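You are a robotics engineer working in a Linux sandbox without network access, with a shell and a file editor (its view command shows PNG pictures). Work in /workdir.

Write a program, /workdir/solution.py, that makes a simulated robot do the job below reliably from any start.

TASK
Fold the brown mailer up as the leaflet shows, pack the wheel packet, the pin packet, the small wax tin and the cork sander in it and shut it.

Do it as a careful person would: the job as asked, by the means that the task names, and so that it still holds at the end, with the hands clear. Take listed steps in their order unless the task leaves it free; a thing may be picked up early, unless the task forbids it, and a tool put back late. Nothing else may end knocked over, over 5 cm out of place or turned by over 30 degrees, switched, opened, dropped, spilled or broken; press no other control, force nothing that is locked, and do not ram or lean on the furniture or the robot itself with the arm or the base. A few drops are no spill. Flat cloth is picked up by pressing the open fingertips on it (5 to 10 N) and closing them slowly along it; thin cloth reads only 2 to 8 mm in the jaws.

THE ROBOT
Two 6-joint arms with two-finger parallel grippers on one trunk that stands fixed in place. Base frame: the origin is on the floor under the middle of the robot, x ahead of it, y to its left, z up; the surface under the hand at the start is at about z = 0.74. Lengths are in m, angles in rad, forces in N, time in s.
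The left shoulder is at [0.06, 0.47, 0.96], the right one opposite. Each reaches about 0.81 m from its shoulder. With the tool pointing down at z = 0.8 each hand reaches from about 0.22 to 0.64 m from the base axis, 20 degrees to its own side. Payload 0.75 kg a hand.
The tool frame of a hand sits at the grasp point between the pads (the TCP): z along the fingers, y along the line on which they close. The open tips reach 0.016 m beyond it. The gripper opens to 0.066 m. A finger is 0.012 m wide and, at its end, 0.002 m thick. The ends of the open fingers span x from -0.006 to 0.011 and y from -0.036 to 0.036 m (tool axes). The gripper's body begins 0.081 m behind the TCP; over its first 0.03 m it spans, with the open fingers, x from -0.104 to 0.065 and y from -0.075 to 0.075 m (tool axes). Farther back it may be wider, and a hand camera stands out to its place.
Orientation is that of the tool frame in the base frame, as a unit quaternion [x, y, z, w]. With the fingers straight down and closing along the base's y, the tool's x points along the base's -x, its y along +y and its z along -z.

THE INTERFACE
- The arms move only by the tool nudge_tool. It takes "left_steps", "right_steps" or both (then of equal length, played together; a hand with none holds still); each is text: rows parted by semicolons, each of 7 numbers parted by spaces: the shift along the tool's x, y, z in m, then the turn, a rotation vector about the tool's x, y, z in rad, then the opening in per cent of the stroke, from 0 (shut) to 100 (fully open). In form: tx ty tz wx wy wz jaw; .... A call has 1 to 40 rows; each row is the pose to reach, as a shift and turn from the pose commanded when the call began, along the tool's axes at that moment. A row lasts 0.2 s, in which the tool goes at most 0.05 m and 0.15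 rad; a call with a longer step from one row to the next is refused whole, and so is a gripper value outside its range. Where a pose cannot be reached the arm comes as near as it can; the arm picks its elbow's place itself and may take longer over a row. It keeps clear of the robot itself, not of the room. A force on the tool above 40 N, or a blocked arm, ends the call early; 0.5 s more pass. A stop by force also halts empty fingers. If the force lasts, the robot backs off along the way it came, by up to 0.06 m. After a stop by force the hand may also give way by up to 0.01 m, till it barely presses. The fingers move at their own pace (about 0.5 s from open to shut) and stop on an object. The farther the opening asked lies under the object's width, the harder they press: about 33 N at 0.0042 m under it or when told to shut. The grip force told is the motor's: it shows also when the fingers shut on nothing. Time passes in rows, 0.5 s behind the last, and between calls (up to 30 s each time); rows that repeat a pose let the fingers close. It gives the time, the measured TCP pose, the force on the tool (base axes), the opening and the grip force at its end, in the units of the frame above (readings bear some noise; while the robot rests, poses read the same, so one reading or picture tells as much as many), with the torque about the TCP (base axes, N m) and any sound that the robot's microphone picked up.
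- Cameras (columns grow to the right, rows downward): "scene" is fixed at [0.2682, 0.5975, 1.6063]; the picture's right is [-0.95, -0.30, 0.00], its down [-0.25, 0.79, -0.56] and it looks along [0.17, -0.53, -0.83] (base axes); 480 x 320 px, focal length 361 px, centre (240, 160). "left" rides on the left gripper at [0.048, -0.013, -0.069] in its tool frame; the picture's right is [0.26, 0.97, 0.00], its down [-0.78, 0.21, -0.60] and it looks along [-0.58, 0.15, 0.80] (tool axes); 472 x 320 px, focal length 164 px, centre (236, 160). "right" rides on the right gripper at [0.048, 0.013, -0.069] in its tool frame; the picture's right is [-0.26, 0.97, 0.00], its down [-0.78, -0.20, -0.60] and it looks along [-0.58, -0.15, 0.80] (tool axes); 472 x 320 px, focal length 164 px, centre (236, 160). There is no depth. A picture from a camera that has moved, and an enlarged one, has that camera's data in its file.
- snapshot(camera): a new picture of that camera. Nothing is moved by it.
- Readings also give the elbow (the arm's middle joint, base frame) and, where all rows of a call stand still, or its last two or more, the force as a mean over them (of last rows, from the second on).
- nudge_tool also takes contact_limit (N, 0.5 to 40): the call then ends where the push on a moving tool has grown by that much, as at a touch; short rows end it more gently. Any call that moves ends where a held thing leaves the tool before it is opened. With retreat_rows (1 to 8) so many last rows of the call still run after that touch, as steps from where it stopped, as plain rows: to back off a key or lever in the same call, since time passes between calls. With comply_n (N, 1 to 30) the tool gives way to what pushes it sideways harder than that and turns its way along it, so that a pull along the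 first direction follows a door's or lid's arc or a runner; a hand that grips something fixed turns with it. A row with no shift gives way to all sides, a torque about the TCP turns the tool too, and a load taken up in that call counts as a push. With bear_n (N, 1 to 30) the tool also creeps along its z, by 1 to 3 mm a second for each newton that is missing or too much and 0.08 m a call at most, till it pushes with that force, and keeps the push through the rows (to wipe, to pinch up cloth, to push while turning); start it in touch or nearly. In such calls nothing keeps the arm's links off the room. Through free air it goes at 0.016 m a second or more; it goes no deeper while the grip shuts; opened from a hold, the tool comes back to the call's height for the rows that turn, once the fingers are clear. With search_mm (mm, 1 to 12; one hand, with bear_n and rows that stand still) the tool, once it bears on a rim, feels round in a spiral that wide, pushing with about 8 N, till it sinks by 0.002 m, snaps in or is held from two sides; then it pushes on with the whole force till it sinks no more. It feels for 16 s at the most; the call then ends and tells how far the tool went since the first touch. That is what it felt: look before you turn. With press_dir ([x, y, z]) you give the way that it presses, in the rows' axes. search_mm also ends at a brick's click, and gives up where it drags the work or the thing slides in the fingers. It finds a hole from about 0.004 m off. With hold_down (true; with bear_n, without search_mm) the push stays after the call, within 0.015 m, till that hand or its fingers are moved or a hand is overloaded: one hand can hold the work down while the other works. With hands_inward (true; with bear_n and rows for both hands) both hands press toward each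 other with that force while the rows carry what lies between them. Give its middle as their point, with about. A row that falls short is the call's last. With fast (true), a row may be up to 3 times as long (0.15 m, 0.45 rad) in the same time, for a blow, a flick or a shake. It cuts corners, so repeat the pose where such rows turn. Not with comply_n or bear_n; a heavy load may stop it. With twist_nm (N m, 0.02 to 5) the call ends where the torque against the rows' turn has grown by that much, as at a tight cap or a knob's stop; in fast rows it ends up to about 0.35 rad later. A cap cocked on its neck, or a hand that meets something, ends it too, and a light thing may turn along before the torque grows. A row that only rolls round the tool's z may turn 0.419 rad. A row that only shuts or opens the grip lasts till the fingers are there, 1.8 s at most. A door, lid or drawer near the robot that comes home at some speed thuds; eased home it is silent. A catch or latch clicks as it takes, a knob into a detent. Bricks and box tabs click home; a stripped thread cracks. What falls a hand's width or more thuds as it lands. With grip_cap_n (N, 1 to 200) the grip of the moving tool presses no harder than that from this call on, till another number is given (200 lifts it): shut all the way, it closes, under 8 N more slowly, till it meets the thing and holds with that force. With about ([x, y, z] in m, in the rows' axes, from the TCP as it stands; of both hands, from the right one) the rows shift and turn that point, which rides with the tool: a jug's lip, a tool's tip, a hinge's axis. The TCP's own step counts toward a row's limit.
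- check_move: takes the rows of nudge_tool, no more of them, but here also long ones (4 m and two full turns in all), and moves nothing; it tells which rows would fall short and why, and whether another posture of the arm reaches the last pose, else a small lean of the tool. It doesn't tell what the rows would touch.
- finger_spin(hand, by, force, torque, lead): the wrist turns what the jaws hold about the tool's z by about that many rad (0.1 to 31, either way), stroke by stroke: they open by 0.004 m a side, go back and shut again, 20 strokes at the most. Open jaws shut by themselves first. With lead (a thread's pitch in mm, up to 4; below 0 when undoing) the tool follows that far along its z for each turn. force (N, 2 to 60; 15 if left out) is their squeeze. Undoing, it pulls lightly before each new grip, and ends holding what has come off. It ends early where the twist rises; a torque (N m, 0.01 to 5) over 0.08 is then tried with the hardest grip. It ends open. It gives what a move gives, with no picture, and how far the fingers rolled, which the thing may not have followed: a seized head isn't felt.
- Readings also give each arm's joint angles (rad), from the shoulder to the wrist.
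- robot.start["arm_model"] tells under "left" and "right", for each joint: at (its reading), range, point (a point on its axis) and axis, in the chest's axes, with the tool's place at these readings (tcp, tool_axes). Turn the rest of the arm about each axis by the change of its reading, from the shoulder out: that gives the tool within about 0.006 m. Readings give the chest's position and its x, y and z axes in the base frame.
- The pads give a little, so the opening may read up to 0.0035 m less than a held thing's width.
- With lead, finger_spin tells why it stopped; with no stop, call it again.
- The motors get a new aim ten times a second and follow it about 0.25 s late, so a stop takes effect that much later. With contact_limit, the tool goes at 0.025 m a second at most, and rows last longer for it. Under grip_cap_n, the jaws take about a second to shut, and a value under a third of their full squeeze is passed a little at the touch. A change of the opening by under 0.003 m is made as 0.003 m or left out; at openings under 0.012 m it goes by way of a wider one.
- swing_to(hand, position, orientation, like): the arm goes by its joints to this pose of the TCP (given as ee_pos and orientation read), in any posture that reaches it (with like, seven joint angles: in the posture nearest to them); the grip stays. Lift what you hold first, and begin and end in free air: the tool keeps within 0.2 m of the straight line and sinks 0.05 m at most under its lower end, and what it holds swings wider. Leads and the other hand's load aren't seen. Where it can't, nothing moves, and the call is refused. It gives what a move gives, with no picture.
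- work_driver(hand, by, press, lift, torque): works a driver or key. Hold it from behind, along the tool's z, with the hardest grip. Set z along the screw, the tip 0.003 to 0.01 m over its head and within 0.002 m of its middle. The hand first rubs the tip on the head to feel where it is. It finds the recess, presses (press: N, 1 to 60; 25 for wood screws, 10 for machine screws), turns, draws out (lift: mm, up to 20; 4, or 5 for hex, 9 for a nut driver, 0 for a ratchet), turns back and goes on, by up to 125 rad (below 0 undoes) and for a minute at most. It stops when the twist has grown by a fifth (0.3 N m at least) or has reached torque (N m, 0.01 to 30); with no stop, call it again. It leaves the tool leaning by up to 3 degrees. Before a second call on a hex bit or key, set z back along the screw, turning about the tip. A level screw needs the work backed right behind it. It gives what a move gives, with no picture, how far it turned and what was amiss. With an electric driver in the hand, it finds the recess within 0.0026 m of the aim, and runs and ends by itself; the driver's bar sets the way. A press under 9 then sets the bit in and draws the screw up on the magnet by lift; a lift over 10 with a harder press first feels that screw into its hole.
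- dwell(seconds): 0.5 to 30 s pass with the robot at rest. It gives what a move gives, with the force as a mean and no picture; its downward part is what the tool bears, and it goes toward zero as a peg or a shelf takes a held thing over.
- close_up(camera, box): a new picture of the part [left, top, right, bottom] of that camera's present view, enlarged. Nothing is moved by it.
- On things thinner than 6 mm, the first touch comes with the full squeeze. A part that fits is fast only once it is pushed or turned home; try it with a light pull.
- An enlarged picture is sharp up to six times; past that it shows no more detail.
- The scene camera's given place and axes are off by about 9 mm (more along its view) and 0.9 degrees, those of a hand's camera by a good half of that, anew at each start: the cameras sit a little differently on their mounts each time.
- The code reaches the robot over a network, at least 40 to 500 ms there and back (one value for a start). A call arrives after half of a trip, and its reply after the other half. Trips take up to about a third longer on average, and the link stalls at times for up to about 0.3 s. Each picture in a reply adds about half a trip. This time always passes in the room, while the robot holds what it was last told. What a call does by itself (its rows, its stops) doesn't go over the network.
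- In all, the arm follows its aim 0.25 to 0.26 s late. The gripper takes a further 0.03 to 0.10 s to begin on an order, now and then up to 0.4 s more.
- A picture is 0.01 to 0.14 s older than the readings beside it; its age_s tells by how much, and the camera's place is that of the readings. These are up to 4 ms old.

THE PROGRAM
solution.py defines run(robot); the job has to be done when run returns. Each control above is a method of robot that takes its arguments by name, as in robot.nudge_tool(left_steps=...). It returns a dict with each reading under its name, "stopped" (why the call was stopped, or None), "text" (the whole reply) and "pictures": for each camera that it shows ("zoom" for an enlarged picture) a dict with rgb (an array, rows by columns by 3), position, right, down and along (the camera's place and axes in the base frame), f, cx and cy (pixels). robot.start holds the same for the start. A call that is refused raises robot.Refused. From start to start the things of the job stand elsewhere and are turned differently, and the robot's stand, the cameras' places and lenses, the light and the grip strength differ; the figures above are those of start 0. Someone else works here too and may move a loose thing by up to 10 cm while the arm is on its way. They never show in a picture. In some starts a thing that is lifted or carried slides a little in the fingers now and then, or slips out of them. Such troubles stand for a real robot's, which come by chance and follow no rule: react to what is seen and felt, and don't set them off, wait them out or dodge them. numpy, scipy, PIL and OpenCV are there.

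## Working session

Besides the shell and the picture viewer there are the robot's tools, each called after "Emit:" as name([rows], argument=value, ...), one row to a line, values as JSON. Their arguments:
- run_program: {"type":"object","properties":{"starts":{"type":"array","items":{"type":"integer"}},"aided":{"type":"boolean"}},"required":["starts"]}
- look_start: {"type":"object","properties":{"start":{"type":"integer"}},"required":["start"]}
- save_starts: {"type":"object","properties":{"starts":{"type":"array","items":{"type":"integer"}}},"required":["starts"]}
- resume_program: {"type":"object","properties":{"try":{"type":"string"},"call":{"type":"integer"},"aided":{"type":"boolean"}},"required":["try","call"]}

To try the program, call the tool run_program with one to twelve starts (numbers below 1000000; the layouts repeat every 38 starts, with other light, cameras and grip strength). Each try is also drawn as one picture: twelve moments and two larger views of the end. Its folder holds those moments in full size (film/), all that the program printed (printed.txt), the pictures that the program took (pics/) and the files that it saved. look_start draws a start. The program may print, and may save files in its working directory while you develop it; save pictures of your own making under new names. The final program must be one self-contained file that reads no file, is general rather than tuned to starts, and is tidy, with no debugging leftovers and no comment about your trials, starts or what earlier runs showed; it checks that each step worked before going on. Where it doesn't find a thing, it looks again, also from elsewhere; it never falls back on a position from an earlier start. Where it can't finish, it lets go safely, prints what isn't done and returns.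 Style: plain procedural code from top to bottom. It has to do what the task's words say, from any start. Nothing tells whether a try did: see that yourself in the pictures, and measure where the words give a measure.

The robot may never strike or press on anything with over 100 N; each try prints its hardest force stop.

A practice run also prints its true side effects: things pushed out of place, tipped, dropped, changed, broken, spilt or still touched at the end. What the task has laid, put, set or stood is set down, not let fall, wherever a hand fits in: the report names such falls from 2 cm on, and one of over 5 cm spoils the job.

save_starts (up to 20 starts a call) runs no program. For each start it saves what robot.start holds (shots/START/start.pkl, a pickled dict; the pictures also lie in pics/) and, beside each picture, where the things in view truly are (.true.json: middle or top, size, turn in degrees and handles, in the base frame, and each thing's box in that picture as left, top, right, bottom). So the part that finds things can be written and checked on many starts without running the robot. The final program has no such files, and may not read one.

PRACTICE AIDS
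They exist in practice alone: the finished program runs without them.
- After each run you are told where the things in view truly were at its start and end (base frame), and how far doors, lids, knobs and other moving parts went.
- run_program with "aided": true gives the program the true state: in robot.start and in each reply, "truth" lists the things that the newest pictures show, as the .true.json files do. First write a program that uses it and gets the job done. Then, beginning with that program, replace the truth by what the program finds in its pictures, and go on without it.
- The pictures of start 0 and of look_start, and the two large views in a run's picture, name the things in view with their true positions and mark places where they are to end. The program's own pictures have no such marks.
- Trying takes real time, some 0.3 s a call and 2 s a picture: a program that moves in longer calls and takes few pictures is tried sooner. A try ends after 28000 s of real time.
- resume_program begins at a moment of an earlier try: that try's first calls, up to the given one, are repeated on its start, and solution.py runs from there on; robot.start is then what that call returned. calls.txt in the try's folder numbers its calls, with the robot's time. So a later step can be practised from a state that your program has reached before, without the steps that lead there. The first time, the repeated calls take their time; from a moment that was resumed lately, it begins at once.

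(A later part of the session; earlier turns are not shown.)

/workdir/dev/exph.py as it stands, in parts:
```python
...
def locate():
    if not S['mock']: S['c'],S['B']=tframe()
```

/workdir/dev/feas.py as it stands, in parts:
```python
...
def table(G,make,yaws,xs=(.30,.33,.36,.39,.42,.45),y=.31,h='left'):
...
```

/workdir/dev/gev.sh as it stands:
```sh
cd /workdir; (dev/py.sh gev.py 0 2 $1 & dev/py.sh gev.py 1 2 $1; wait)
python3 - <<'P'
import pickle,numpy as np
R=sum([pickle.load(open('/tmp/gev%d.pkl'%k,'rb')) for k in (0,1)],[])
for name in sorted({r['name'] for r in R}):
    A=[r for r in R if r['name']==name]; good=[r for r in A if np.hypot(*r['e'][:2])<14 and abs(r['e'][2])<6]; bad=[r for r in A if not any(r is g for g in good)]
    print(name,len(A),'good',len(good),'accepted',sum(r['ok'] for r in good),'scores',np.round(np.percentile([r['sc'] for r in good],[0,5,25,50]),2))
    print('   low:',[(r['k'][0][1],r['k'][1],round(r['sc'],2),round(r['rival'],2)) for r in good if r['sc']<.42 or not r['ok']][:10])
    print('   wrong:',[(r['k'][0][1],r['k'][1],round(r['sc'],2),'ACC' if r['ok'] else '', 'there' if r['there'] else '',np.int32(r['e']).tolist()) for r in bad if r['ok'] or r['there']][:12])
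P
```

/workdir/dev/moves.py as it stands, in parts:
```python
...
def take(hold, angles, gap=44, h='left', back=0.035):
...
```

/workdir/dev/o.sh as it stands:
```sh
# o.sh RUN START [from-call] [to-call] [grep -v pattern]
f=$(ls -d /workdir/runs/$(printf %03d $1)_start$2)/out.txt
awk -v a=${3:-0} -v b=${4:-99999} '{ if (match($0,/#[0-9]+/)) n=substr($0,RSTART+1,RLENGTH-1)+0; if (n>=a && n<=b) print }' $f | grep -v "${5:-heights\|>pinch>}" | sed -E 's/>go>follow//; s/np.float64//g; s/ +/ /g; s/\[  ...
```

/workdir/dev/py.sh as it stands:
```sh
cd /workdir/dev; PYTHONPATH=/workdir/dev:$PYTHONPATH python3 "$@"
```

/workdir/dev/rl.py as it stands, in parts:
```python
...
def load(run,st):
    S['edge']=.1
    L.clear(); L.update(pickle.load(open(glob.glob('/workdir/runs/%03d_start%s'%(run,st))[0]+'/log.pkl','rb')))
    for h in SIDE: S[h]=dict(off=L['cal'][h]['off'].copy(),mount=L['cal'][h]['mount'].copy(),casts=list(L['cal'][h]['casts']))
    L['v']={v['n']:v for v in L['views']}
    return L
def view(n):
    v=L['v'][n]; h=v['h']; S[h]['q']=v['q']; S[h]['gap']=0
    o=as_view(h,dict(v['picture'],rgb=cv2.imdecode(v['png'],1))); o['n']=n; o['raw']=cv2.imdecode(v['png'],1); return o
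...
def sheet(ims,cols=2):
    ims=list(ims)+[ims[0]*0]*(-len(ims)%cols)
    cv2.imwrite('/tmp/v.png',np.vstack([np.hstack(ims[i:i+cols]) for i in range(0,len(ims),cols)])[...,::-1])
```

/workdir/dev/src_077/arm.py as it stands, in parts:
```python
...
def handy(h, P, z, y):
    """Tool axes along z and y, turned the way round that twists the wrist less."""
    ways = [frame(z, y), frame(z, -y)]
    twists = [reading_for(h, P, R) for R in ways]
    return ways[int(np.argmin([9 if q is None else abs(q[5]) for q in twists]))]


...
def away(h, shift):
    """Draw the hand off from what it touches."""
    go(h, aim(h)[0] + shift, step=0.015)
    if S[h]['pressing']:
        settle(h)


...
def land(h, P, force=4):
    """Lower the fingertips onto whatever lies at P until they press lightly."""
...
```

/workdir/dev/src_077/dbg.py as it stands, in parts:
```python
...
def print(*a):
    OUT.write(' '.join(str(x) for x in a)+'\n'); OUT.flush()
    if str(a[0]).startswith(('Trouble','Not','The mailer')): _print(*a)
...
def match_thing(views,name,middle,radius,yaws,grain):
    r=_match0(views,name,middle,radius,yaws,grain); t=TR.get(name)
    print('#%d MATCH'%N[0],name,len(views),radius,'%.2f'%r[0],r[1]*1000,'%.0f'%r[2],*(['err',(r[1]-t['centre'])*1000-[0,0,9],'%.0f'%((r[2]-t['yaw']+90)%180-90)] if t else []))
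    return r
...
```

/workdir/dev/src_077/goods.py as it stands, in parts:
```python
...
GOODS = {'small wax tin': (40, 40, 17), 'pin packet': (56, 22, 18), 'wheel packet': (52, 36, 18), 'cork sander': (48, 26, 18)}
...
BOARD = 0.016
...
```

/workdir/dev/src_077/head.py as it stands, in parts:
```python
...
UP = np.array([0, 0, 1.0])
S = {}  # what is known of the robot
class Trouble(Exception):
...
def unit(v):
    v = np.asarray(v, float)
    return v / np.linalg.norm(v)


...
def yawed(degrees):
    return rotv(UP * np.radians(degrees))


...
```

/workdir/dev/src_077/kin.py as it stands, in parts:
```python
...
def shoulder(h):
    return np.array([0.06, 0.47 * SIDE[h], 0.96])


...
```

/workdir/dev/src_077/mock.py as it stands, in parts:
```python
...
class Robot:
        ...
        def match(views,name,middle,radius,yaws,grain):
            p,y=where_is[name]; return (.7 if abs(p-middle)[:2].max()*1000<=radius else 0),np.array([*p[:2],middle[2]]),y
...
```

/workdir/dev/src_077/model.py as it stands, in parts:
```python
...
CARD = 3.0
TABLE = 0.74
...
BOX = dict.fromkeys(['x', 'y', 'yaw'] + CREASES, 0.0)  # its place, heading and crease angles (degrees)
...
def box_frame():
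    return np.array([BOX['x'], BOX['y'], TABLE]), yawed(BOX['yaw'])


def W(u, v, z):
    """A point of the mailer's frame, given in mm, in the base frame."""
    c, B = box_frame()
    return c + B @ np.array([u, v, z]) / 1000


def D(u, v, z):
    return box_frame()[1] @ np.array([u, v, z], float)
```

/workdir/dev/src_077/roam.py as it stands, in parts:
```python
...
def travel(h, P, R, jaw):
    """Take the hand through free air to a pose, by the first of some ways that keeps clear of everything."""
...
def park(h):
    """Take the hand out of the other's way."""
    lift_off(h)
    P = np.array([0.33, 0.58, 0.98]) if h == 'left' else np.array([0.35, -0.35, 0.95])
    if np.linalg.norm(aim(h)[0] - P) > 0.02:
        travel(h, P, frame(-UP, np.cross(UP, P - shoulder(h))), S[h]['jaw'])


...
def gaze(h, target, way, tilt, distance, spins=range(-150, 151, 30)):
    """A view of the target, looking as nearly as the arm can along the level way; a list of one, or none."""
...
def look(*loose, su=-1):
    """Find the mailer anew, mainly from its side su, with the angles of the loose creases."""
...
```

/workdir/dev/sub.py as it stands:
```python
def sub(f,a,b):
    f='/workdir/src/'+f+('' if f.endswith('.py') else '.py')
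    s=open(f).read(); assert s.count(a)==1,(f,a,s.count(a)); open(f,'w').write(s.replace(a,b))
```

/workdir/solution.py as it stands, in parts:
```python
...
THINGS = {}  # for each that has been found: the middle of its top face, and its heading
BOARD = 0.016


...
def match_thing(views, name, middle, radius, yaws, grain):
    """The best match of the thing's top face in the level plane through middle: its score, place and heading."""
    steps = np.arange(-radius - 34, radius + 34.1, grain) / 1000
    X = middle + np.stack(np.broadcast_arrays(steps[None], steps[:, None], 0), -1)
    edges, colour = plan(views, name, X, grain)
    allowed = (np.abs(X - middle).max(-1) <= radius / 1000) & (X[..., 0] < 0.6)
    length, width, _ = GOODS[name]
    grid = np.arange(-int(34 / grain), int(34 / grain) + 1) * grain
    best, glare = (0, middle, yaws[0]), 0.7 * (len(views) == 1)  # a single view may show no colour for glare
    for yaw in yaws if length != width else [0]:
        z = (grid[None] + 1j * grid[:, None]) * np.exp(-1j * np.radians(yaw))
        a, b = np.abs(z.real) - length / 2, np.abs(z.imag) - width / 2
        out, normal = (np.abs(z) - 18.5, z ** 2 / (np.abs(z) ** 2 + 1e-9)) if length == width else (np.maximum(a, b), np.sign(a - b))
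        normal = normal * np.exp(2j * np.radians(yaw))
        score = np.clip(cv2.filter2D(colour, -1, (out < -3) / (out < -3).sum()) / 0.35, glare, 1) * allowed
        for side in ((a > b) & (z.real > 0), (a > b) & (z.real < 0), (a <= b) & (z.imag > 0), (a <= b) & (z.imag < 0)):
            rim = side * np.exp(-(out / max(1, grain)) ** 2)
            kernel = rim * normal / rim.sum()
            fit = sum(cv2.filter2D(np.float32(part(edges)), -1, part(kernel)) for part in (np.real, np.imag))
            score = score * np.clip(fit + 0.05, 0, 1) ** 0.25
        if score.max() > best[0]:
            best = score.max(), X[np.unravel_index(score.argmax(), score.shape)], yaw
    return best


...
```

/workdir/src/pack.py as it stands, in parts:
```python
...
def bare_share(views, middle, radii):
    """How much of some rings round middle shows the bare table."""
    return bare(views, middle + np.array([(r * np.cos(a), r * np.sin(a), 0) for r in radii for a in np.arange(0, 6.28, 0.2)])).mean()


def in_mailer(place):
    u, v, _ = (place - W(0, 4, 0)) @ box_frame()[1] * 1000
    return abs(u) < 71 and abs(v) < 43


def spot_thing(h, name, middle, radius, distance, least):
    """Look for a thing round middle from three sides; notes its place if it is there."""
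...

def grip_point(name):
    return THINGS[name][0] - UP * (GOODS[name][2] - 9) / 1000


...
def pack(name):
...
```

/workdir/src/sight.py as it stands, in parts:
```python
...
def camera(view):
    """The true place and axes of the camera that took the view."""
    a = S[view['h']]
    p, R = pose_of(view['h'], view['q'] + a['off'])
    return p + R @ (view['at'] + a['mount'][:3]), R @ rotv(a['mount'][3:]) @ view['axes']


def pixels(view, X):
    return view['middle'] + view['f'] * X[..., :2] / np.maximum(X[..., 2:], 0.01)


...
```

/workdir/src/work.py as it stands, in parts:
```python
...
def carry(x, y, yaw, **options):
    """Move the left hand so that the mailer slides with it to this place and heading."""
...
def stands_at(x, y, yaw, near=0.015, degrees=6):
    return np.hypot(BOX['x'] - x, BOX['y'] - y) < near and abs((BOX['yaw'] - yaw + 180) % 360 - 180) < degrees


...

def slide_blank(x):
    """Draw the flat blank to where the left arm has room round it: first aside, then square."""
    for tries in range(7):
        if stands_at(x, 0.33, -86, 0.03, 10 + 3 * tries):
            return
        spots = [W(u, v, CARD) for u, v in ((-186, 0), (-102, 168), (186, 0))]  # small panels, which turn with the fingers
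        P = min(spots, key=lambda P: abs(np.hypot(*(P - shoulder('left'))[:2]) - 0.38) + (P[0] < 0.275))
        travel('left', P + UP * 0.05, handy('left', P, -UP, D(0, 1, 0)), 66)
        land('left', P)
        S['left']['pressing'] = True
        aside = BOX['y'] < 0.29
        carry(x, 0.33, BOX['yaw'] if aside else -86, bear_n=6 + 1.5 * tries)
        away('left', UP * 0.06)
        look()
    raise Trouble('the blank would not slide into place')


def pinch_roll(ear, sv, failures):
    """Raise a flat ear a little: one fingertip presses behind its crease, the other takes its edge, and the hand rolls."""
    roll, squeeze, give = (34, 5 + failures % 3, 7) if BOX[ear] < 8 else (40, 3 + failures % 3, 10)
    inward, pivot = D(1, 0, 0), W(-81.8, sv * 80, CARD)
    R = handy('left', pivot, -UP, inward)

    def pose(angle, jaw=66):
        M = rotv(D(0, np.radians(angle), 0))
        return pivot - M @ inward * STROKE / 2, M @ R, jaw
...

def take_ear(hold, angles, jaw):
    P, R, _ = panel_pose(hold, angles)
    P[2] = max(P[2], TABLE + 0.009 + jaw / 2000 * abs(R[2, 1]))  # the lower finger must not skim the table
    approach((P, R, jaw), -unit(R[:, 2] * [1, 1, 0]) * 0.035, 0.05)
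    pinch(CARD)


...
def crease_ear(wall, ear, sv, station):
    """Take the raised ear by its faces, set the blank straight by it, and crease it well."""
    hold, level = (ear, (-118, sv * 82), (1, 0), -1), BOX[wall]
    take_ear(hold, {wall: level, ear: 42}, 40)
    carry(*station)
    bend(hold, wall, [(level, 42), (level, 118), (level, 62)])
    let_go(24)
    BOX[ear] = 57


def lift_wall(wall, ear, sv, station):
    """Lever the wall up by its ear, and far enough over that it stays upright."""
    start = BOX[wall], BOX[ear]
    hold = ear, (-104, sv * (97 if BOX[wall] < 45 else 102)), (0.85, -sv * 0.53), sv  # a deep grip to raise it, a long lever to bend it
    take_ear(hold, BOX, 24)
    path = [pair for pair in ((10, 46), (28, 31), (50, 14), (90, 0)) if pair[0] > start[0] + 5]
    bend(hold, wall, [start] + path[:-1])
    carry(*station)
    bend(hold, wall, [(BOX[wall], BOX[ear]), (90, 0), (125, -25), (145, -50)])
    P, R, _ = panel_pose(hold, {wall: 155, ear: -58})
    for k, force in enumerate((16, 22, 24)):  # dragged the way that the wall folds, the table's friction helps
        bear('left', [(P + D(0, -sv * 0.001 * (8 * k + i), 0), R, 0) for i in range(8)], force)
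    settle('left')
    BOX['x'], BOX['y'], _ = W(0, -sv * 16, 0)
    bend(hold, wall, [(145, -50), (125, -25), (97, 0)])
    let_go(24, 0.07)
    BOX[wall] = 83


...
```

```bash
cd /workdir && cat > /tmp/v2.py <<'E'
from rl import *
G=pickle.load(open('/workdir/dev/gset.pkl','rb')); ims=[]
for st,n in (('23',668),('29',677),('29',887)):
    o=[o for o in G if o['run']==81 and o['st']==st and o['ns'][-1]==n][0]; load(81,st); t=o['truth'][o['name']]
    c=np.array(t['centre'])+[0,0,.009]; s=np.arange(-55,55,.35)/1000; X=c+np.stack(np.broadcast_arrays(s[None],s[:,None],0),-1)
    for m in o['ns']:
        v=view(m); at,axes=camera(v); px=pixels(v,(X-at)@axes).astype(np.float32); im=cv2.remap(v['raw'],px[...,0],px[...,1],cv2.INTER_LINEAR); cv2.circle(im,(157,157),2,(255,0,0),-1); ims.append(im)
        print(st,m,'%.2f'%match_thing([v],o['name'],c,10,[t['yaw']],1)[0],(match_thing([v],o['name'],c,10,[t['yaw']],1)[1]-c)*1000,np.degrees(v['q']).round())
sheet(ims,3)
E
dev/py.sh /tmp/v2.py
```

```text
23 662 0.63 [-7.  1.  0.] [ 41.  -3. 129.  26.  47.  22.]
23 665 0.53 [-8.  1.  0.] [ 27.  16. 111.  36.  70.  40.]
23 668 0.40 [-8.  1.  0.] [ 64.   9. 108.  -6.  63.  68.]
29 671 0.62 [-1. -2.  0.] [ 48.  14. 104.  13.  58.  11.]
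29 674 0.63 [-1. -3.  0.] [63. 30. 77. -9. 83. 39.]
29 677 0.79 [1. 0. 0.] [37. 39. 70. 24. 93.  2.]
29 881 0.69 [ 1. -2.  0.] [ 48.  13. 104.  14.  58.  10.]
29 884 0.60 [ 1. -3.  0.] [63. 31. 76. -9. 83. 39.]
29 887 0.58 [ 1. -2.  0.] [37. 39. 70. 24. 92.  2.]
```

View /tmp/v.png

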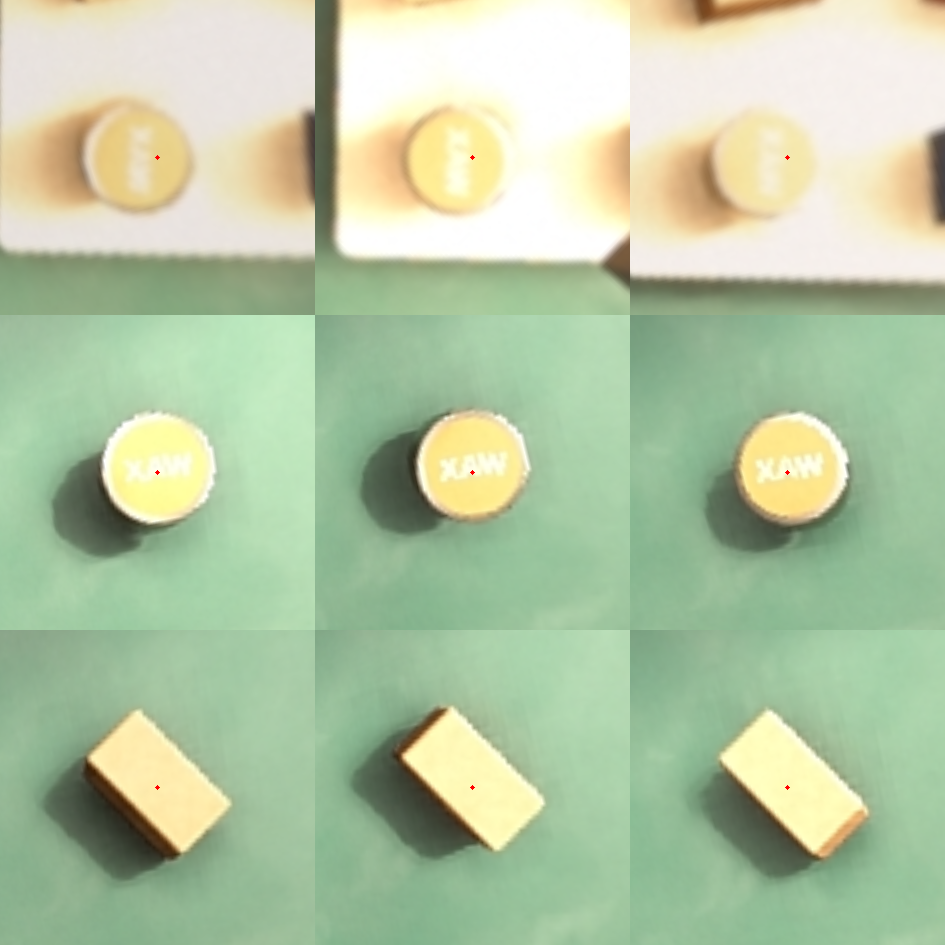

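```bash
cd /workdir && cat > /tmp/e.py <<'E'
from sub import sub
sub('goods',"np.minimum(g - b, 2 * (r - g) + 0.1))","np.minimum(g - b, 2 * (r - g) + 0.3))")
E
dev/py.sh /tmp/e.py; sed -i "s/round(r\['sc'\],2)/'%.2f'%r['sc']/g; s/round(r\['rival'\],2)/'%.2f'%r['rival']/" dev/gev.sh; time bash dev/gev.sh wide
```

```text
cork sander 151 good 127 accepted 126 scores [0.32 0.56 0.7  0.8 ]
   low: [('30', 840, '0.41', '0.13'), ('16', 887, '0.32', '0.00')]
   wrong: [('29', 936, '0.43', 'ACC', '', [99, 202, 3]), ('29', 1017, '0.43', 'ACC', '', [98, 203, 3]), ('29', 1108, '0.42', 'ACC', '', [98, 202, 3]), ('29', 1199, '0.42', 'ACC', '', [99, 202, 3]), ('29', 1280, '0.42', 'ACC', '', [98, 203, 3])]
pin packet 116 good 113 accepted 112 scores [0.27 0.49 0.57 0.81]
   low: [('9', 709, '0.27', '0.00'), ('1', 675, '0.39', '0.00'), ('33', 689, '0.41', '0.00')]
   wrong: []
small wax tin 126 good 124 accepted 124 scores [0.38 0.59 0.75 0.82]
   low: [('3', 704, '0.38', '0.22')]
   wrong: []
wheel packet 114 good 113 accepted 113 scores [0.37 0.7  0.86 0.88]
   low: [('26', 828, '0.37', '0.00')]
   wrong: [('45', 746, '0.25', '', 'there', [14, 11, -16])]
real	3m57.709s
user	7m2.688s
sys	0m0.743s
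```

```bash
cd /workdir && grep -h "move_thing" runs/07[79]_*/out.txt runs/08[01]_*/out.txt | grep -c "left the tool\|thud"; cat > dev/gd.py <<'E'
import pickle,glob,sys,numpy as np,re
for run in sys.argv[1:]:
  for d in sorted(glob.glob('/workdir/runs/%03d_start*'%int(run))):
    L=pickle.load(open(d+'/log.pkl','rb')); last={}
    for v in L['views']:
        t=v['truth']
        for n in ('small wax tin','pin packet','wheel packet','cork sander'):
            if n in t and 'brown mailer' in t:
                m=t['brown mailer']; a=np.radians(m['yaw']); dd=(np.array(t[n]['centre'])-m['centre'])*1000
                last[n]='%4.0f%4.0f%3.0f y%3.0f t%d'%(dd[0]*np.cos(a)+dd[1]*np.sin(a),-dd[0]*np.sin(a)+dd[1]*np.cos(a),dd[2],(t[n]['yaw']-m['yaw']+90)%180-90,t[n]['tilt'])
    print(d.split('/')[-1].ljust(12),' |'.join(last.get(n,'-') for n in ('small wax tin','pin packet','wheel packet','cork sander')))
E
python3 dev/gd.py 79 80 81; grep -h "left the tool" runs/07[79]_*/out.txt runs/08[01]_*/out.txt | awk '{print $2}' | sort | uniq -c | sort -rn | head
```

```text
0
079_start0     36  25 11 y-72 t0 | -28  26 11 y  0 t0 | -32 -19 11 y  1 t0 |  35 -19 11 y  2 t0
079_start1     34  23 11 y-84 t0 | -31  26 11 y  0 t0 | -36 -20 11 y  0 t0 |  34 -20 11 y  1 t0
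079_start2     35  22 11 y-14 t0 | -28  30 11 y -1 t0 | -31 -18 11 y  0 t0 |  33 -18 11 y  0 t0
079_start3     34  24 10 y 38 t0 | -26  26 11 y  0 t0 | -27 -22 10 y  1 t0 |  35 -19 11 y  1 t0
079_start4    402-171 24 y 56 t0 | 367 -60 24 y-27 t0 | 324-118 24 y-40 t0 | 442-111 24 y-46 t0
079_start45    35  24 11 y-90 t0 | -29  26 11 y  0 t0 | -32 -20 11 y -1 t0 |  31 -18 11 y  0 t0
079_start5     39  22 11 y 87 t0 | -30  24 11 y  0 t0 | -32 -19 11 y  0 t0 |  36 -19 11 y  0 t0
079_start6     39  21 11 y 21 t0 | -27  27 11 y  0 t0 | -31 -18 11 y -1 t0 |  35 -18 11 y  0 t0
080_start10    38  20 11 y -6 t0 | -24  27 11 y  2 t0 | -27 -18 11 y  1 t0 |  33 -17 11 y  0 t0
080_start11    34  22 11 y 78 t0 | -27  27 11 y -1 t0 | -32 -19 11 y -1 t0 |  32 -21 11 y -1 t0
080_start12    38  25 11 y-37 t0 | -28  24 11 y  2 t0 | -31 -20 11 y  0 t0 |  34 -22 11 y  1 t0
080_start13    36  23 11 y 18 t0 | -30  25 11 y  1 t0 | -33 -21 11 y -1 t0 |  30 -20 11 y -1 t0
080_start14   407 -82 23 y-17 t0 | 503 -15 23 y 80 t0 | 434   8 23 y 67 t0 | 476-103 23 y 61 t0
080_start15    36  24 11 y-85 t0 | -30  25 11 y  0 t0 | -31 -20 11 y  1 t0 |  33 -18 11 y  1 t0
080_start16    35  20 11 y-87 t0 | -27  28 11 y  2 t0 | -32 -19 11 y  0 t0 |  30 -20 11 y -1 t0
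080_start17    34  20 11 y 18 t0 | -30  26 11 y  0 t0 | -32 -20 11 y  1 t0 |  34 -19 11 y  1 t0
080_start42    39  24 11 y-10 t0 | -27  27 11 y  0 t0 | -29 -20 11 y  0 t0 |  34 -20 11 y  1 t0
080_start8     36  23 11 y 30 t0 | -29  29 11 y  0 t0 | -34 -18 11 y -1 t0 |  33 -17 11 y  1 t0
081_start14   388 186 22 y 26 t0 | 412 300 22 y-57 t0 | 347 270 22 y-70 t0 | 453 217 22 y-76 t0
081_start20    40  24 11 y-11 t0 | -23  25 11 y  0 t0 | -26 -18 11 y  0 t0 |  36 -17 11 y  1 t0
081_start21    37  23 11 y 10 t0 | -28  27 11 y  0 t0 | -31 -20 11 y  0 t0 |  33 -18 11 y  1 t0
081_start23    35  21 10 y 62 t0 | -27  28 11 y  0 t0 | -30 -22 11 y -1 t0 |  35 -20 11 y  0 t0
081_start24    36  23 11 y 89 t0 | -29  27 11 y  0 t0 | -32 -16 11 y -2 t0 |  35 -20 11 y  0 t0
081_start29    34  21 10 y-82 t0 | -27  25 11 y  0 t0 | -31 -19 11 y  0 t0 |  31 -17 11 y  0 t0
081_start30    34  24 11 y  3 t0 | -31  28 11 y  0 t0 | -34 -17 11 y  0 t0 |  32 -17 11 y -1 t0
081_start33    35  26 11 y-18 t0 | -31  26 11 y  1 t0 | -33 -21 11 y  0 t0 |  33 -20 11 y  0 t0
081_start35    37  23 11 y-21 t0 | -29  28 11 y  0 t0 | -30 -18 11 y  0 t0 |  34 -19 11 y  0 t0
081_start37    36  25 11 y-90 t0 | -29  24 11 y -1 t0 | -32 -22 11 y  0 t0 |  34 -18 11 y  0 t0
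     29 squeeze_side>follow
     22 pinch_roll>away>go>follow
     20 tuck_flap>follow
      5 away>go>follow
      3 follow
      2 pinch_roll>bear>follow
      1 squeeze_side>grip
```

```bash
cd /workdir && W=170 dev/o.sh 81 20 195 388 "heights\|pinch_roll" | grep "LOOK\|Trouble\|pinch>grip\|bear\|carry" | head -50
```

```text
#195 LOOK ok (995, 57) 0.378 0.320 -107.1 | box -3 -3 -0 y1 t0 back=91(91) earBR=-26(-25) earBL=6
#224 LOOK ok (722, 29) 0.379 0.322 -107.9 | box -3 -3 -0 y1 t0 earFL=2(1)
#252 LOOK ok (730, 25) 0.382 0.321 -106.7 | box -3 -4 1 y1 t0 earFL=5(5)
#279 LOOK ok (734, 27) 0.386 0.320 -106.8 | box -4 -4 -0 y1 t0 earFL=18(18)
#307 LOOK ok (715, 26) 0.387 0.321 -105.8 | box -4 -3 -0 y1 t0 earFL=24(24)
 #313 crease_ear>take_ear>pinch>grip l [-109.8 -80.5 24.2] F0,0,2 g2.0 | box -0 -0 1 y2 t0 earFL=41 back=84 
 #314 crease_ear>take_ear>pinch>grip l [-109.8 -80.5 24.1] F0,0,4 g2.0 | box -0 -0 1 y2 t0 
 #315 crease_ear>carry>follow l [-111.4 -53.5 24.6] F3,-4,3 g1.7 | box 6 14 -0 y-4 t0 
#325 LOOK ok (712, 6) 0.403 0.309 -111.8 | box -3 -4 -0 y1 t0 earFL=61(60)
 #331 lift_wall>take_ear>pinch>grip l [-98.3 -94.6 16.1] F-2,1,-3 g0.0 | box 11 16 -0 y2 t0 
Trouble: the fingers missed the card
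#342 LOOK ok (713, 8) 0.416 0.289 -111.0 | box -3 -4 -0 y1 t0 
 #347 lift_wall>take_ear>pinch>grip l [-95.9 -95.5 14.3] F0,-2,0 g0.0 | box 12 16 -0 y3 t0 
Trouble: the fingers missed the card
#358 LOOK BAD (705, 3) 0.428 0.267 -109.1 | box -4 -3 -0 y1 t0 
#361 LOOK ok (1005, 5) 0.428 0.267 -109.1 | box -4 -2 -0 y1 t0 
 #366 lift_wall>take_ear>pinch>grip l [-96.1 -96.4 13.9] F1,-3,4 g2.0 | box -4 -0 -0 y0 t0 
 #367 lift_wall>take_ear>pinch>grip l [-96.1 -96.1 13.9] F0,-3,4 g2.0 | box -4 -0 -0 y0 t0 
 #371 lift_wall>carry>follow l [-137.9 -115.4 35.6] F2,0,3 g2.0 | box -34 -42 1 y-3 t0 
 #375 lift_wall>bear>follow l [-98.7 -19. 32. ] F1,-10,17 g2.0 | box -6 5 1 y3 t0 earFL=-55 front=151 
 #376 lift_wall>bear>follow l [-97.7 -10. 28.6] F2,-13,23 g2.0 | box -5 11 1 y3 t0 front=156 
 #377 lift_wall>bear>follow l [-98.4 -0.4 27.7] F2,-13,24 g2.0 | box -5 16 3 y1 t2 earFL=-59 outerL=2 earFR=-60 
#388 LOOK ok (944, 7) 0.409 0.307 -114.8 | box -3 -4 -0 y1 t0 front=93(93) earFR=-31 earFL=-2(-2)
```

```bash
cd /workdir && W=170 dev/o.sh 81 20 315 367 "heights\|pinch_roll" | grep -v "gaze\|LOOK"| head -30; echo; grep -h -A0 "lift_wall>take_ear>pinch>grip" runs/08[01]_*/out.txt | awk '{print}' | sed -E 's/ +/ /g; s/.*grip l //' | grep -c "g0.0"
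```

```text
 #315 crease_ear>carry>follow l [-111.4 -53.5 24.6] F3,-4,3 g1.7 | box 6 14 -0 y-4 t0 
 #316 crease_ear>bend>lead>follow l [-75.5 -77.8 32. ] F1,-2,9 g1.7 | box -5 -1 -0 y1 t0 earFL=118 
 #317 crease_ear>bend>lead>follow l [-105.4 -77.7 31.8] F-2,-4,10 g1.7 | box -4 -1 1 y1 t0 earFL=62 
 #318 crease_ear>let_go>grip l [-104. -79.8 27.7] F1,-3,3 g23.8 | box -4 -1 -0 y1 t0 earFL=60 
 #319 crease_ear>let_go>away l [-125.7 -80.5 70.5] F1,0,-2 g23.8 | box -4 -1 -0 y1 t0 
 #327 lift_wall>take_ear>approach l [-121.7 -122.4 15.7] F2,-2,4 g24.4 | box -3 -4 -0 y1 t0 
 #328 lift_wall>take_ear>approach l [-108.6 -108.7 13.3] F0,0,2 g24.4 | box 2 2 1 y1 t0 
 #329 lift_wall>take_ear>approach l [-98. -97.7 13.4] F0,-1,0 g24.4 | box 10 14 1 y2 t0 
 #330 lift_wall>take_ear>approach l [-97.5 -96. 15.2] F0,0,-4 g24.4 | box 11 16 1 y2 t1 
 #331 lift_wall>take_ear>pinch>grip l [-98.3 -94.6 16.1] F-2,1,-3 g0.0 | box 11 16 -0 y2 t0 
Trouble: the fingers missed the card
 #333 draw_back>grip l [-97.5 -95.2 15.4] F0,0,2 g11.9 | box 11 16 -0 y2 t0 
 #334 draw_back>away l [-118.9 -120.7 74.2] F0,1,-3 g11.9 | box 11 16 -0 y2 t0 
 #344 lift_wall>take_ear>approach l [-123.8 -121.2 16.4] F1,-2,3 g24.4 | box -3 -4 -0 y1 t0 
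 #345 lift_wall>take_ear>approach l [-109.9 -108.7 14.2] F2,-3,3 g24.4 | box 0 1 1 y1 t0 
 #346 lift_wall>take_ear>approach l [-95.7 -96.4 14.3] F0,-2,0 g24.4 | box 12 15 1 y3 t0 
 #347 lift_wall>take_ear>pinch>grip l [-95.9 -95.5 14.3] F0,-2,0 g0.0 | box 12 16 -0 y3 t0 
Trouble: the fingers missed the card
 #349 draw_back>grip l [-95.5 -96.1 13.7] F0,0,1 g11.9 | box 12 16 -0 y3 t0 
 #350 draw_back>away l [-112.7 -122.2 72.4] F-2,3,-3 g11.9 | box 12 16 -0 y3 t0 
 #363 lift_wall>take_ear>approach l [-119.5 -122.4 16.9] F1,-2,3 g24.4 | box -4 -2 -0 y1 t0 
 #364 lift_wall>take_ear>approach l [-106. -109.4 14.6] F1,-2,2 g24.4 | box -5 -2 -0 y0 t0 
 #365 lift_wall>take_ear>approach l [-96.3 -97.5 13.9] F0,-3,2 g24.4 | box -5 -2 -0 y0 t0 
 #366 lift_wall>take_ear>pinch>grip l [-96.1 -96.4 13.9] F1,-3,4 g2.0 | box -4 -0 -0 y0 t0 
 #367 lift_wall>take_ear>pinch>grip l [-96.1 -96.1 13.9] F0,-3,4 g2.0 | box -4 -0 -0 y0 t0 

2
```

```bash
cd /workdir && W=170 dev/o.sh 81 37 60 190 | grep "carry\|LOOK\|away" | head -24; W=170 dev/o.sh 81 35 60 132 | grep "carry\|LOOK" | head -24; grep -A3 -m1 "^ *101\b" runs/081_start37/calls.txt | cut -c1-200
```

```text
 #69 carry>follow l [-261.5 269.2 3. ] F7,1,9 g66.0 | box -138 96 1 y4 t0 
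 #70 away l [-101. 170.9 54.2] F0,-1,-3 g66.0 | box 31 0 1 y4 t0 
#77 LOOK ok (445, 7) 0.370 0.303 -48.5 | box -5 -2 1 y0 t0 
 #86 carry>follow l [-15.4 199.3 2.2] F-8,-4,9 g66.0 | box 0 6 1 y-22 t0 
 #87 away l [-103.2 170.1 63.3] F0,-1,-3 g66.0 | box 25 27 1 y16 t0 
#94 LOOK ok (505, 6) 0.379 0.304 -70.1 | box -4 -3 1 y0 t0 
 #103 carry>follow l [-91.1 172.2 2.3] F-5,-5,9 g66.0 | box -5 -2 1 y-1 t0 
 #104 away l [-99.1 171.5 60.4] F0,-1,-4 g66.0 | box 24 27 1 y15 t0 
#111 LOOK ok (509, 5) 0.379 0.305 -71.1 | box -4 -3 1 y0 t0 
 #124 carry>follow l [-92. 170.4 2.5] F-2,0,14 g66.0 | box -5 -2 1 y0 t0 
 #125 away l [-103.2 167. 52.8] F0,0,-3 g66.0 | box 23 28 1 y15 t0 
#132 LOOK ok (502, 3) 0.380 0.306 -71.5 | box -4 -3 1 y1 t0 
 #142 carry>follow l [-92.9 170. 2.5] F0,1,8 g66.0 | box -4 -3 1 y-0 t0 
 #143 away l [-101.9 167.8 52.8] F0,-1,-2 g66.0 | box 23 28 1 y14 t0 
#150 LOOK ok (507, 3) 0.380 0.306 -72.1 | box -4 -3 1 y0 t0 
 #160 carry>follow l [-92.4 170.3 2.8] F0,5,8 g66.0 | box -6 -4 1 y-1 t0 
 #161 away l [-98.3 171.4 53.6] F0,-1,-3 g66.0 | box 22 25 1 y13 t0 
#168 LOOK ok (510, 4) 0.378 0.307 -73.5 | box -4 -4 1 y1 t0 
 #178 carry>follow l [-93.6 170. 2.9] F-1,1,14 g66.0 | box -5 -3 1 y-0 t0 
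 #179 away l [-98.7 166.6 44.5] F0,0,-3 g66.0 | box 21 25 1 y12 t0 
#186 LOOK ok (504, 5) 0.378 0.308 -74.0 | box -4 -4 1 y-0 t0 
 #69 carry>follow l [-167.5 184.3 3.1] F7,3,10 g65.9 | box -45 18 1 y3 t0 
#77 LOOK ok (436, 31) 0.392 0.315 -57.1 | box 4 -1 1 y0 t0 
 #88 carry>follow l [-32.7 193.5 3. ] F-6,-3,8 g65.9 | box 12 3 1 y-16 t0 
#96 LOOK ok (480, 6) 0.399 0.310 -73.4 | box 4 -0 1 y0 t0 
 #107 carry>follow l [-93. 170.7 2.7] F-3,2,10 g65.9 | box 4 1 1 y-1 t0 
#115 LOOK ok (486, 10) 0.399 0.309 -74.0 | box 4 1 1 y-0 t0 
 #124 carry>follow l [-205.1 19.9 1.7] F5,-7,15 g65.9 | box -17 -5 1 y-7 t0 
#132 LOOK ok (425, 29) 0.387 0.330 -81.9 | box 5 0 1 y-0 t0 
101 223.1 s nudge_tool
102 224.2 s nudge_tool
103 226.6 s nudge_tool
104 228.4 s nudge_tool
```

```bash
cd /workdir && cat > /tmp/e.py <<'E'
from sub import sub
s=open('/workdir/src/work.py').read()
a=s.index('def slide_blank'); b=s.index('def pinch_roll')
s=s[:a]+'''def slide_blank(x):
    """Draw the flat blank to where the left arm has room round it, first aside and then square, by its far ends in turn."""
    last = None
    for tries in range(7):
        if stands_at(x, 0.33, -86, 0.03, 10 + 3 * tries):
            return
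        spots = [W(u, v, CARD) for u, v in ((-186, 0), (-102, 168), (186, 0))]
        last = np.argmin([abs(np.hypot(*(P - shoulder('left'))[:2]) - 0.38) + (P[0] < 0.275) + 0.15 * (k == last)
                          for k, P in enumerate(spots)])
        P = spots[last]
        travel('left', P + UP * 0.05, handy('left', P, -UP, D(0, 1, 0)), 66)
        land('left', P)
        S['left']['pressing'] = True
        carry(x, 0.33, BOX['yaw'] if BOX['y'] < 0.27 else -86, bear_n=6 + tries)
        away('left', UP * 0.06)
        look()
    raise Trouble('the blank would not slide into place')


'''+s[b:]
open('/workdir/src/work.py','w').write(s)
sub('work','''def take_ear(hold, angles, jaw):
''','''def take_ear(hold, angles, jaw, slope):
    """Grip the ear by its faces, coming in level (slope 0) to get under it, or along it (slope 1)."""
''')
sub('work',"-unit(R[:, 2] * [1, 1, 0]) * 0.035, 0.05)","-unit(R[:, 2] * [1, 1, slope]) * 0.037, 0.05)")
sub('work',"take_ear(hold, {wall: level, ear: 42}, 40)","take_ear(hold, {wall: level, ear: 42}, 40, 0)")
sub('work',"take_ear(hold, BOX, 24)","take_ear(hold, BOX, 24, 1)")
E
dev/py.sh /tmp/e.py; grep -n "lift_wall" src/work.py; for d in runs/081_start{14,23,24,35,37}; do grep "LOOK ok\|STEP" $d/out.txt | awk '/STEP raise_wall back/{f=1} /STEP start_side/{exit} f' | sed -E 's/.*y-?[0-9]+ t[0-9]+ //; s/.*STEP (.{16}).*/\1/' | tr '\n' '|' | cut -c1-520; echo; done
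```

```text
176:def lift_wall(wall, ear, sv, station):
202:            lift_wall(wall, ear + 'L', sv, half_station)
raise_wall back |earBL=14(14)|earBL=28(28)|earBL=60(59)|back=90(90) earBR=-24 earBL=6(6)|raise_wall front|earFL=1(0)|earFL=14(14)|earFL=28(27)|earFL=60(59)|front=92(91) earFR=-29 earFL=1(-1)|#322 STEP fold_ears -1|earFL=0(-1) earBL=7|earFL=81 earBL=81|

raise_wall back |earBL=6(8)|earBL=18(19)|earBL=32(31)|earBL=60(59)|back=90(90) earBR=-23 earBL=7(7)|raise_wall front|earFL=15(16)|earFL=23(24)|earFL=59(59)|front=92(92) earFR=-30 earFL=-2(-3)|#327 STEP fold_ears -1|earFL=-3(-3) earBL=7(6)|earFL=82 earBL=81(80)|

raise_wall back |earBL=15(15)|earBL=20(19)|earBL=30(28)|earBL=61(60)|back=91(91) earBR=-47(-25) earBL=7|raise_wall front|earFL=18(17)|earFL=25(25)|earFL=61(60)|front=93(92) earFR=-30 earFL=-0(-0)|#333 STEP fold_ears -1|earBR=-47(-25) earFL=-0(-0) earBL=7|earBR=-47(-25) earFL=84 earBL=81|

raise_wall back |earBL=15(16)|earBL=28(29)|earBL=60(60)|back=91(90) earBR=-41(-24) earBL=7|raise_wall front|earFL=6(6)|earFL=16(16)|earFL=12(12)|earFL=28(28)|earFL=60(60)|front=92(92) earFR=-27 earFL=-2(-2)|#402 STEP fold_ears -1|earBR=-40(-24) earFL=-2(-2) earBL=8|earBR=-40(-24) earFL=81 earBL=82|

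raise_wall back |earBL=15(15)|earBL=30(30)|earBL=61(60)|back=91(91) earBR=-26 earBL=8(7)|raise_wall front|earFL=3(4)|earFL=15(16)|earFL=23(24)|earFL=60(60)|front=91(92) earFR=-27 earFL=6(5)|#674 STEP fold_ears -1|earFL=6(5) earBL=6|earFL=81 earBL=81|
```

```bash
cd /workdir && cat dev/refit.py; W=170 dev/o.sh 81 30 783 830 | grep "MATCH\|LOOK\|move_thing" | head -20
```

```text
"""refit.py RUN START.. : redo the first fit of each look with the present source"""
from rl import *
run=int(sys.argv[1])
for st in sys.argv[2:]:
    load(run,st); n=bad=0; ws=[]; errs=[]; prev=None
    for f in L['fits']:
        k=f['views'][-1]
        if len(f['views'])!=2 or k==prev or k not in L['states']: continue
        prev=k; state(k); BOX.update(f['expected']); vs=[view(i) for i in f['views']]
        ok=fit_mailer(vs,f['loose']); a=agreement(vs); n+=1; bad+=not ok; ws.append(a[1]/max(1,a[0]))
        m=L['v'][k]['truth'].get('brown mailer')
        if m: errs.append(np.r_[(np.array(m['centre'])-W(0,0,1.5))[:2]*1000,(m['yaw']-BOX['yaw']+180)%360-180])
    print(st,'fits',n,'bad',bad,'wrong share med %.3f p90 %.3f max %.3f'%(np.median(ws),np.percentile(ws,90),max(ws)),'err sd',np.std(errs,0),flush=True)
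#783 MATCH wheel packet 1 30 0.89 [309. 96. 758.] 43 err [1. -3. 0.] -1
 #784 move_thing l [-256.7 6.3 29.1] F0,-1,2 g65.7 | box 2 1 -0 y0 t0 wheel=[-301. 14. 9.] y-136 t0 
 #785 move_thing l [-258.6 9.4 8.2] F-1,-1,1 g65.7 | box 2 1 -0 y0 t0 wheel=[-337. 17. 9.] y-137 t0 
 #786 move_thing>grip l [-257.7 11.4 5.6] F1,1,1 g0.0 | box 2 1 -0 y0 t0 
 #787 move_thing>grip l [-257.7 11.4 5.4] F1,1,1 g58.3 | box 2 1 -0 y0 t0 
 #788 move_thing>away l [-258.2 2.2 88.5] F1,0,-3 g58.3 | box 2 1 -0 y0 t0 
#795 LOOK ok (798, 5) 0.388 0.341 -286.1 | box 2 1 -0 y0 t0 
#804 MATCH wheel packet 3 120 0.73 [279. 20. 758.] 40 err [1. -2. 0.] -3
#804 MATCH wheel packet 3 120 0.41 [281. 30. 774.] 40 err [3. 8. 16.] -3
#804 MATCH wheel packet 3 10 0.91 [279. 19. 758.] 43 err [1. -3. 0.] 0
#807 MATCH wheel packet 1 30 0.89 [278. 18. 758.] 43 err [-0. -4. 0.] 0
 #808 move_thing l [-341.7 16.1 28.3] F-1,-1,2 g66.0 | box 2 1 -0 y0 t0 
 #809 move_thing l [-339. 15.7 9.3] F-2,-1,2 g66.0 | box 2 1 -0 y0 t0 
 #810 move_thing>grip l [-338.1 15.8 7.1] F-2,-2,4 g50.6 | box 2 1 -0 y0 t0 
 #811 move_thing>grip l [-338.1 15.9 7.1] F-3,-2,6 g50.6 | box 2 1 -0 y0 t0 
 #812 move_thing>follow l [-28.3 -17.7 80.7] F0,-5,-2 g50.6 | box 2 1 -0 y0 t0 wheel=[-26. -17. 83.] y-107 t0 
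 #813 move_thing>follow l [-29.5 -17.5 12.5] F0,-2,1 g50.6 | box 2 1 -0 y0 t0 wheel=[-27. -16. 15.] y-106 t1 
 #814 move_thing>grip l [-28.8 -16.3 10.7] F0,0,1 g57.6 | box 2 1 -0 y0 t0 wheel=[-27. -16. 12.] y-106 t0 
 #815 move_thing>away l [-28.5 -23.7 90.8] F0,1,-3 g57.6 | box 2 1 -0 y0 t0 
#821 LOOK ok (785, 4) 0.389 0.341 -286.1 | box 2 1 -0 y0 t0 
```

```bash
cd /workdir && cat > /tmp/e.py <<'E'
from sub import sub
s=open('/workdir/src/pack.py').read()
a=s.index('def in_mailer'); b=s.index('def grip_point')
s=s[:a]+'''def spot_thing(name, middle, wide, turned):
    """Look for a thing round middle from three sides, widely or closely; gives its place and heading, or None."""
    h = 'left' if middle[1] > 0.05 else 'right'
    radius, distance, least = (200, 0.32, 0.2) if wide else (120, 0.23, 0.35)
    park('right' if h == 'left' else 'left')
    views = [view for turn in (0, 80, -80) for view in gaze(h, middle, yawed(turn + turned) @ (middle - shoulder(h)), 20, distance)]
    if not views:
        return None
    for size in (GOODS[name], np.take(GOODS[name], [0, 2, 1]))[:1 + (name != 'small wax tin')]:  # it may have toppled
        top = TABLE + size[2] / 1000
        _, place, yaw = max((match_thing(views, name, size, np.array([*middle[:2], top + z]), radius, range(0, 180, 10), 2)
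                             for z in (0, BOARD)), key=lambda match: match[0])
        place[2] = top + (CARD / 1000 if in_mailer(place) else 0 if bare_share(views, place, [0.04]) > 0.55 else BOARD)
        score, place, yaw = match_thing(views, name, size, place, 10, yaw + np.arange(-9, 10, 1.5), 1)
        rival = {'cork sander': 'small wax tin', 'small wax tin': 'cork sander'}.get(name)
        if score > least and not (rival and match_thing(views, rival, GOODS[rival], place, 14, range(0, 180, 10), 1)[0] > score):
            return place, yaw, size
    return None

'''+s[b:]
E
sed -n 1,50p src/goods.py >/dev/null; grep -n "GOODS\|THINGS" src/{roam,pack,goods,main,lid,work}.py | cut -c1-150
```

```text
src/roam.py:33:    for name, (place, yaw) in THINGS.items():
src/roam.py:35:            face = np.stack(np.meshgrid(*[np.linspace(-0.5, 0.5, 7)] * 2, [0]), -1).reshape(-1, 3) * GOODS[name] / 1000
src/pack.py:23:    top = TABLE + GOODS[name][2] / 1000
src/pack.py:31:    THINGS[name] = place, yaw
src/pack.py:40:        if name in THINGS:
src/pack.py:41:            place = THINGS.pop(name)[0]
src/pack.py:48:    return THINGS[name][0] - UP * (GOODS[name][2] - 9) / 1000
src/pack.py:63:    (u, v, tilt), (length, width, _) = SPOTS[name], GOODS[name]
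src/pack.py:65:    turn = (THINGS[name][1] - BOX['yaw'] + 90) % 180 - 90
src/pack.py:78:    (length, width, _), yaw = GOODS[name], THINGS[name][1]
src/pack.py:93:    (place, yaw), (P, R, _) = THINGS[name], points[0]
src/pack.py:105:    THINGS[name] = np.array([*P1[:2], points[-1][0][2] + 0.009]), yaw + np.degrees(turn_of(R1 @ R.T)[2])
src/pack.py:114:        if in_mailer(THINGS[name][0]):
src/goods.py:3:GOODS = {'small wax tin': (40, 40, 17), 'pin packet': (56, 22, 18), 'wheel packet': (52, 36, 18), 'cork sander': (48, 26, 18)}
src/goods.py:4:THINGS = {}  # for each that has been found: the middle of its top face, and its heading
src/goods.py:32:    length, width, _ = GOODS[name]
```

```bash
cd /workdir && cp -r src dev/src_081 && cat > /tmp/e.py <<'E'
from sub import sub
s=open('/workdir/src/pack.py').read()
a=s.index('def in_mailer'); b=s.index('def grip_point')
s=s[:a]+'''def locate(views, name, middle, radius):
    """The score, place and heading of the thing's best match, at the height of what it lies on."""
    top = TABLE + GOODS[name][2] / 1000
    _, place, yaw = best_of(match_thing(views, name, np.array([*middle[:2], top + z]), radius, range(0, 180, 10), 2) for z in (0, BOARD))
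    levels = (CARD / 1000, LAYER) if in_mailer(place) else (0,) if bare_share(views, place, [0.04]) > 0.55 else (BOARD,)
    return best_of(match_thing(views, name, np.array([*place[:2], top + z]), 10, yaw + np.arange(-9, 10, 1.5), 1) for z in levels)


def spot_thing(name, middle, wide, turned):
    """Look for a thing round middle from three sides, widely or closely; gives its place and heading, or None."""
    h = 'left' if middle[1] > 0.05 else 'right'
    radius, distance, least = (WIDE, 0.32, 0.2) if wide else (120, 0.23, 0.35)
    park('right' if h == 'left' else 'left')
    views = [view for turn in (0, 80, -80) for view in gaze(h, middle, yawed(turn + turned) @ (middle - shoulder(h)), 20, distance)]
    if not views:
        return None
    (length, *ends), matches = GOODS[name], []
    for GOODS[name], trust in (((length, *sorted(ends)), 0.8), ((length, *sorted(ends)[::-1]), 1)):  # on its side, or flat
        if trust == 1 or name in THINGS and name != 'small wax tin' and not wide:
            score, place, yaw = locate(views, name, middle, radius)
            matches.append((score * trust, place, yaw, GOODS[name]))
    score, place, yaw, GOODS[name] = best_of(matches)
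    rival = {'cork sander': 'small wax tin', 'small wax tin': 'cork sander'}.get(name)
    if score < least or rival and match_thing(views, rival, place, 14, range(0, 180, 10), 1)[0] > score:
        return None
    return place, yaw


def find_thing(name):
    """Look where the thing was last, or else all over the table."""
    for turned in (0, 35):
        for part in (None, (0.4, -0.13), (0.38, 0.15), (0.4, -0.3), (0.38, 0.33), (0.4, -0.05)):
            rough = spot_thing(name, np.array([*part, TABLE]), True, turned) if part else THINGS.get(name)
            found = rough and spot_thing(name, rough[0], False, turned)
            if found:
                THINGS[name] = found
                return
    raise Trouble('the %s was not found' % name)


'''+s[b:]
open('/workdir/src/pack.py','w').write(s)
sub('goods','''BOARD = 0.016
''','''BOARD, LAYER = 0.016, 0.021  # how high the goods board is, and a layer of goods in the mailer
WIDE = 200  # how far a wide search reaches, in mm


def in_mailer(X):
    u, v, _ = np.moveaxis((X - W(0, 4, 0)) @ box_frame()[1] * 1000, -1, 0)
    return (np.abs(u) < 71) & (np.abs(v) < 43)


def best_of(matches):
    return max(matches, key=lambda match: match[0])
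''')
sub('goods',"& (X[..., 0] < 0.6)\n","& (X[..., 0] < 0.6) & ~(in_mailer(X) & (radius == WIDE))\n")
sub('goods',"GOODS = {'small wax tin': (40, 40, 17), 'pin packet': (56, 22, 18), 'wheel packet': (52, 36, 18), 'cork sander': (48, 26, 18)}",
"GOODS = {  # length, width and height as they lie, in mm\n    'small wax tin': (40, 40, 17), 'pin packet': (56, 22, 18), 'wheel packet': (52, 36, 18), 'cork sander': (48, 26, 18)}")
E
dev/py.sh /tmp/e.py; sed -n 1,200p src/pack.py | sed -n '58,140p'
```

```text
    P0, turn = grip_point(name), turn_of(R1 @ R0.T)
    start = np.array([*P0[:2], max(ahead[2], P0[2] + 0.02)])
    points = [(P0, R0)] + [(start + (ahead - start) * s, rotv(turn * s) @ R0) for s in np.linspace(0, 1, 25)] + [(P1, R1)]
    if not all(easy(h, *point) for point in points) or room(h, reading_for(h, P0, R0), min(66, width + 14), surroundings(h, name)) < 0.001:
        return None
    return [(*point, 0) for point in points]


def route_in(name):
    """How the left hand can put the thing into the mailer: gripped end to end, which will be along the mailer."""
    (u, v, tilt), (length, width, _) = SPOTS[name], GOODS[name]
    R1 = frame(leaning(D(0, 1, 0), tilt), D(1, 0, 0))
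    turn = (THINGS[name][1] - BOX['yaw'] + 90) % 180 - 90
    for turn in (0, 40, -40, 80, -80) if length == width else (turn, turn - 180 * np.sign(turn)):
        points = route('left', name, yawed(turn) @ R1, W(u, min(v - 25 * (tilt > 10), 0), 82), W(u, v, CARD + 8.5), R1, length)
        if points:
            return points, length
    return None


def route_over(name):
    """How the right hand can bring the thing to a bare place that the left hand reaches."""
    views = gaze('right', np.array([0.37, 0.1, TABLE]), np.array([0.5, 1, 0]), 30, 0.28)
    spots = [np.array([x, y, TABLE]) for y in (0.12, 0.14, 0.1, 0.16) for x in (0.35, 0.33, 0.37, 0.31, 0.39, 0.41)]
    spots = [spot for spot in spots if views and bare_share(views, spot, [0.015, 0.03, 0.045]) > 0.97]
    (length, width, _), yaw = GOODS[name], THINGS[name][1]
    for tilt in (10, 20, 0, 30):
        for closing in (90, -90, 0, 180):
            for spot in spots:
                for lean, heading in [(lean, BOX['yaw'] + k) for lean in (90, -90) for k in (0, 180, 30, 210, -30, 150)]:
                    R0 = frame(leaning(yawed(yaw + closing + lean)[:, 0], tilt), yawed(yaw + closing)[:, 0])
                    R1, across_it = yawed(heading - yaw) @ R0, width if closing % 180 else length
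                    points = easy('right', spot, R1) and route('right', name, R0, spot + UP * 0.053, spot + UP * 0.0085, R1, across_it)
                    if points:
                        return points, across_it
    raise Trouble('the %s is out of reach' % name)


def move_thing(h, name, points, width):
    """Pick the thing up, carry it through the points and set it down. Gives False if it wasn't there or slipped."""
    (place, yaw), (P, R, _) = THINGS[name], points[0]
    park('right' if h == 'left' else 'left')
    travel(h, P - R[:, 2] * 0.05, R, min(66, width + 20))
    score, seen, _ = match_thing([snapshot(h)], name, place, 30, yaw + np.arange(-6, 7, 3), 1)
    if score < 0.2 or np.linalg.norm(seen - place) > 0.007:
        return False
    go(h, P - R[:, 2] * 0.02, step=0.015, learn=True)
    go(h, P, jaw=min(66, width + 14), step=0.008)
    held = abs(grip(h, 0, 18) - width + 1.5) < 4
    if held:
        held = follow(h, points[1:-1], 0.02, holding=True) and follow(h, points[-1:], 0.008, holding=True) and abs(S[h]['gap'] * 1000 - width + 1.5) < 4
    P1, R1 = aim(h)
    THINGS[name] = np.array([*P1[:2], points[-1][0][2] + 0.009]), yaw + np.degrees(turn_of(R1 @ R.T)[2])
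    grip(h, min(66, width + 6), 18)
    away(h, -R1[:, 2] * 0.08)
    return held


def pack(name):
    for _ in range(9):
        find_thing(name)
        if in_mailer(THINGS[name][0]):
            return
        if not route_in(name):
            move_thing('right', name, *route_over(name))
            continue
        move_thing('left', name, *route_in(name))
        look()
    raise Trouble('the %s would not go in' % name)
```

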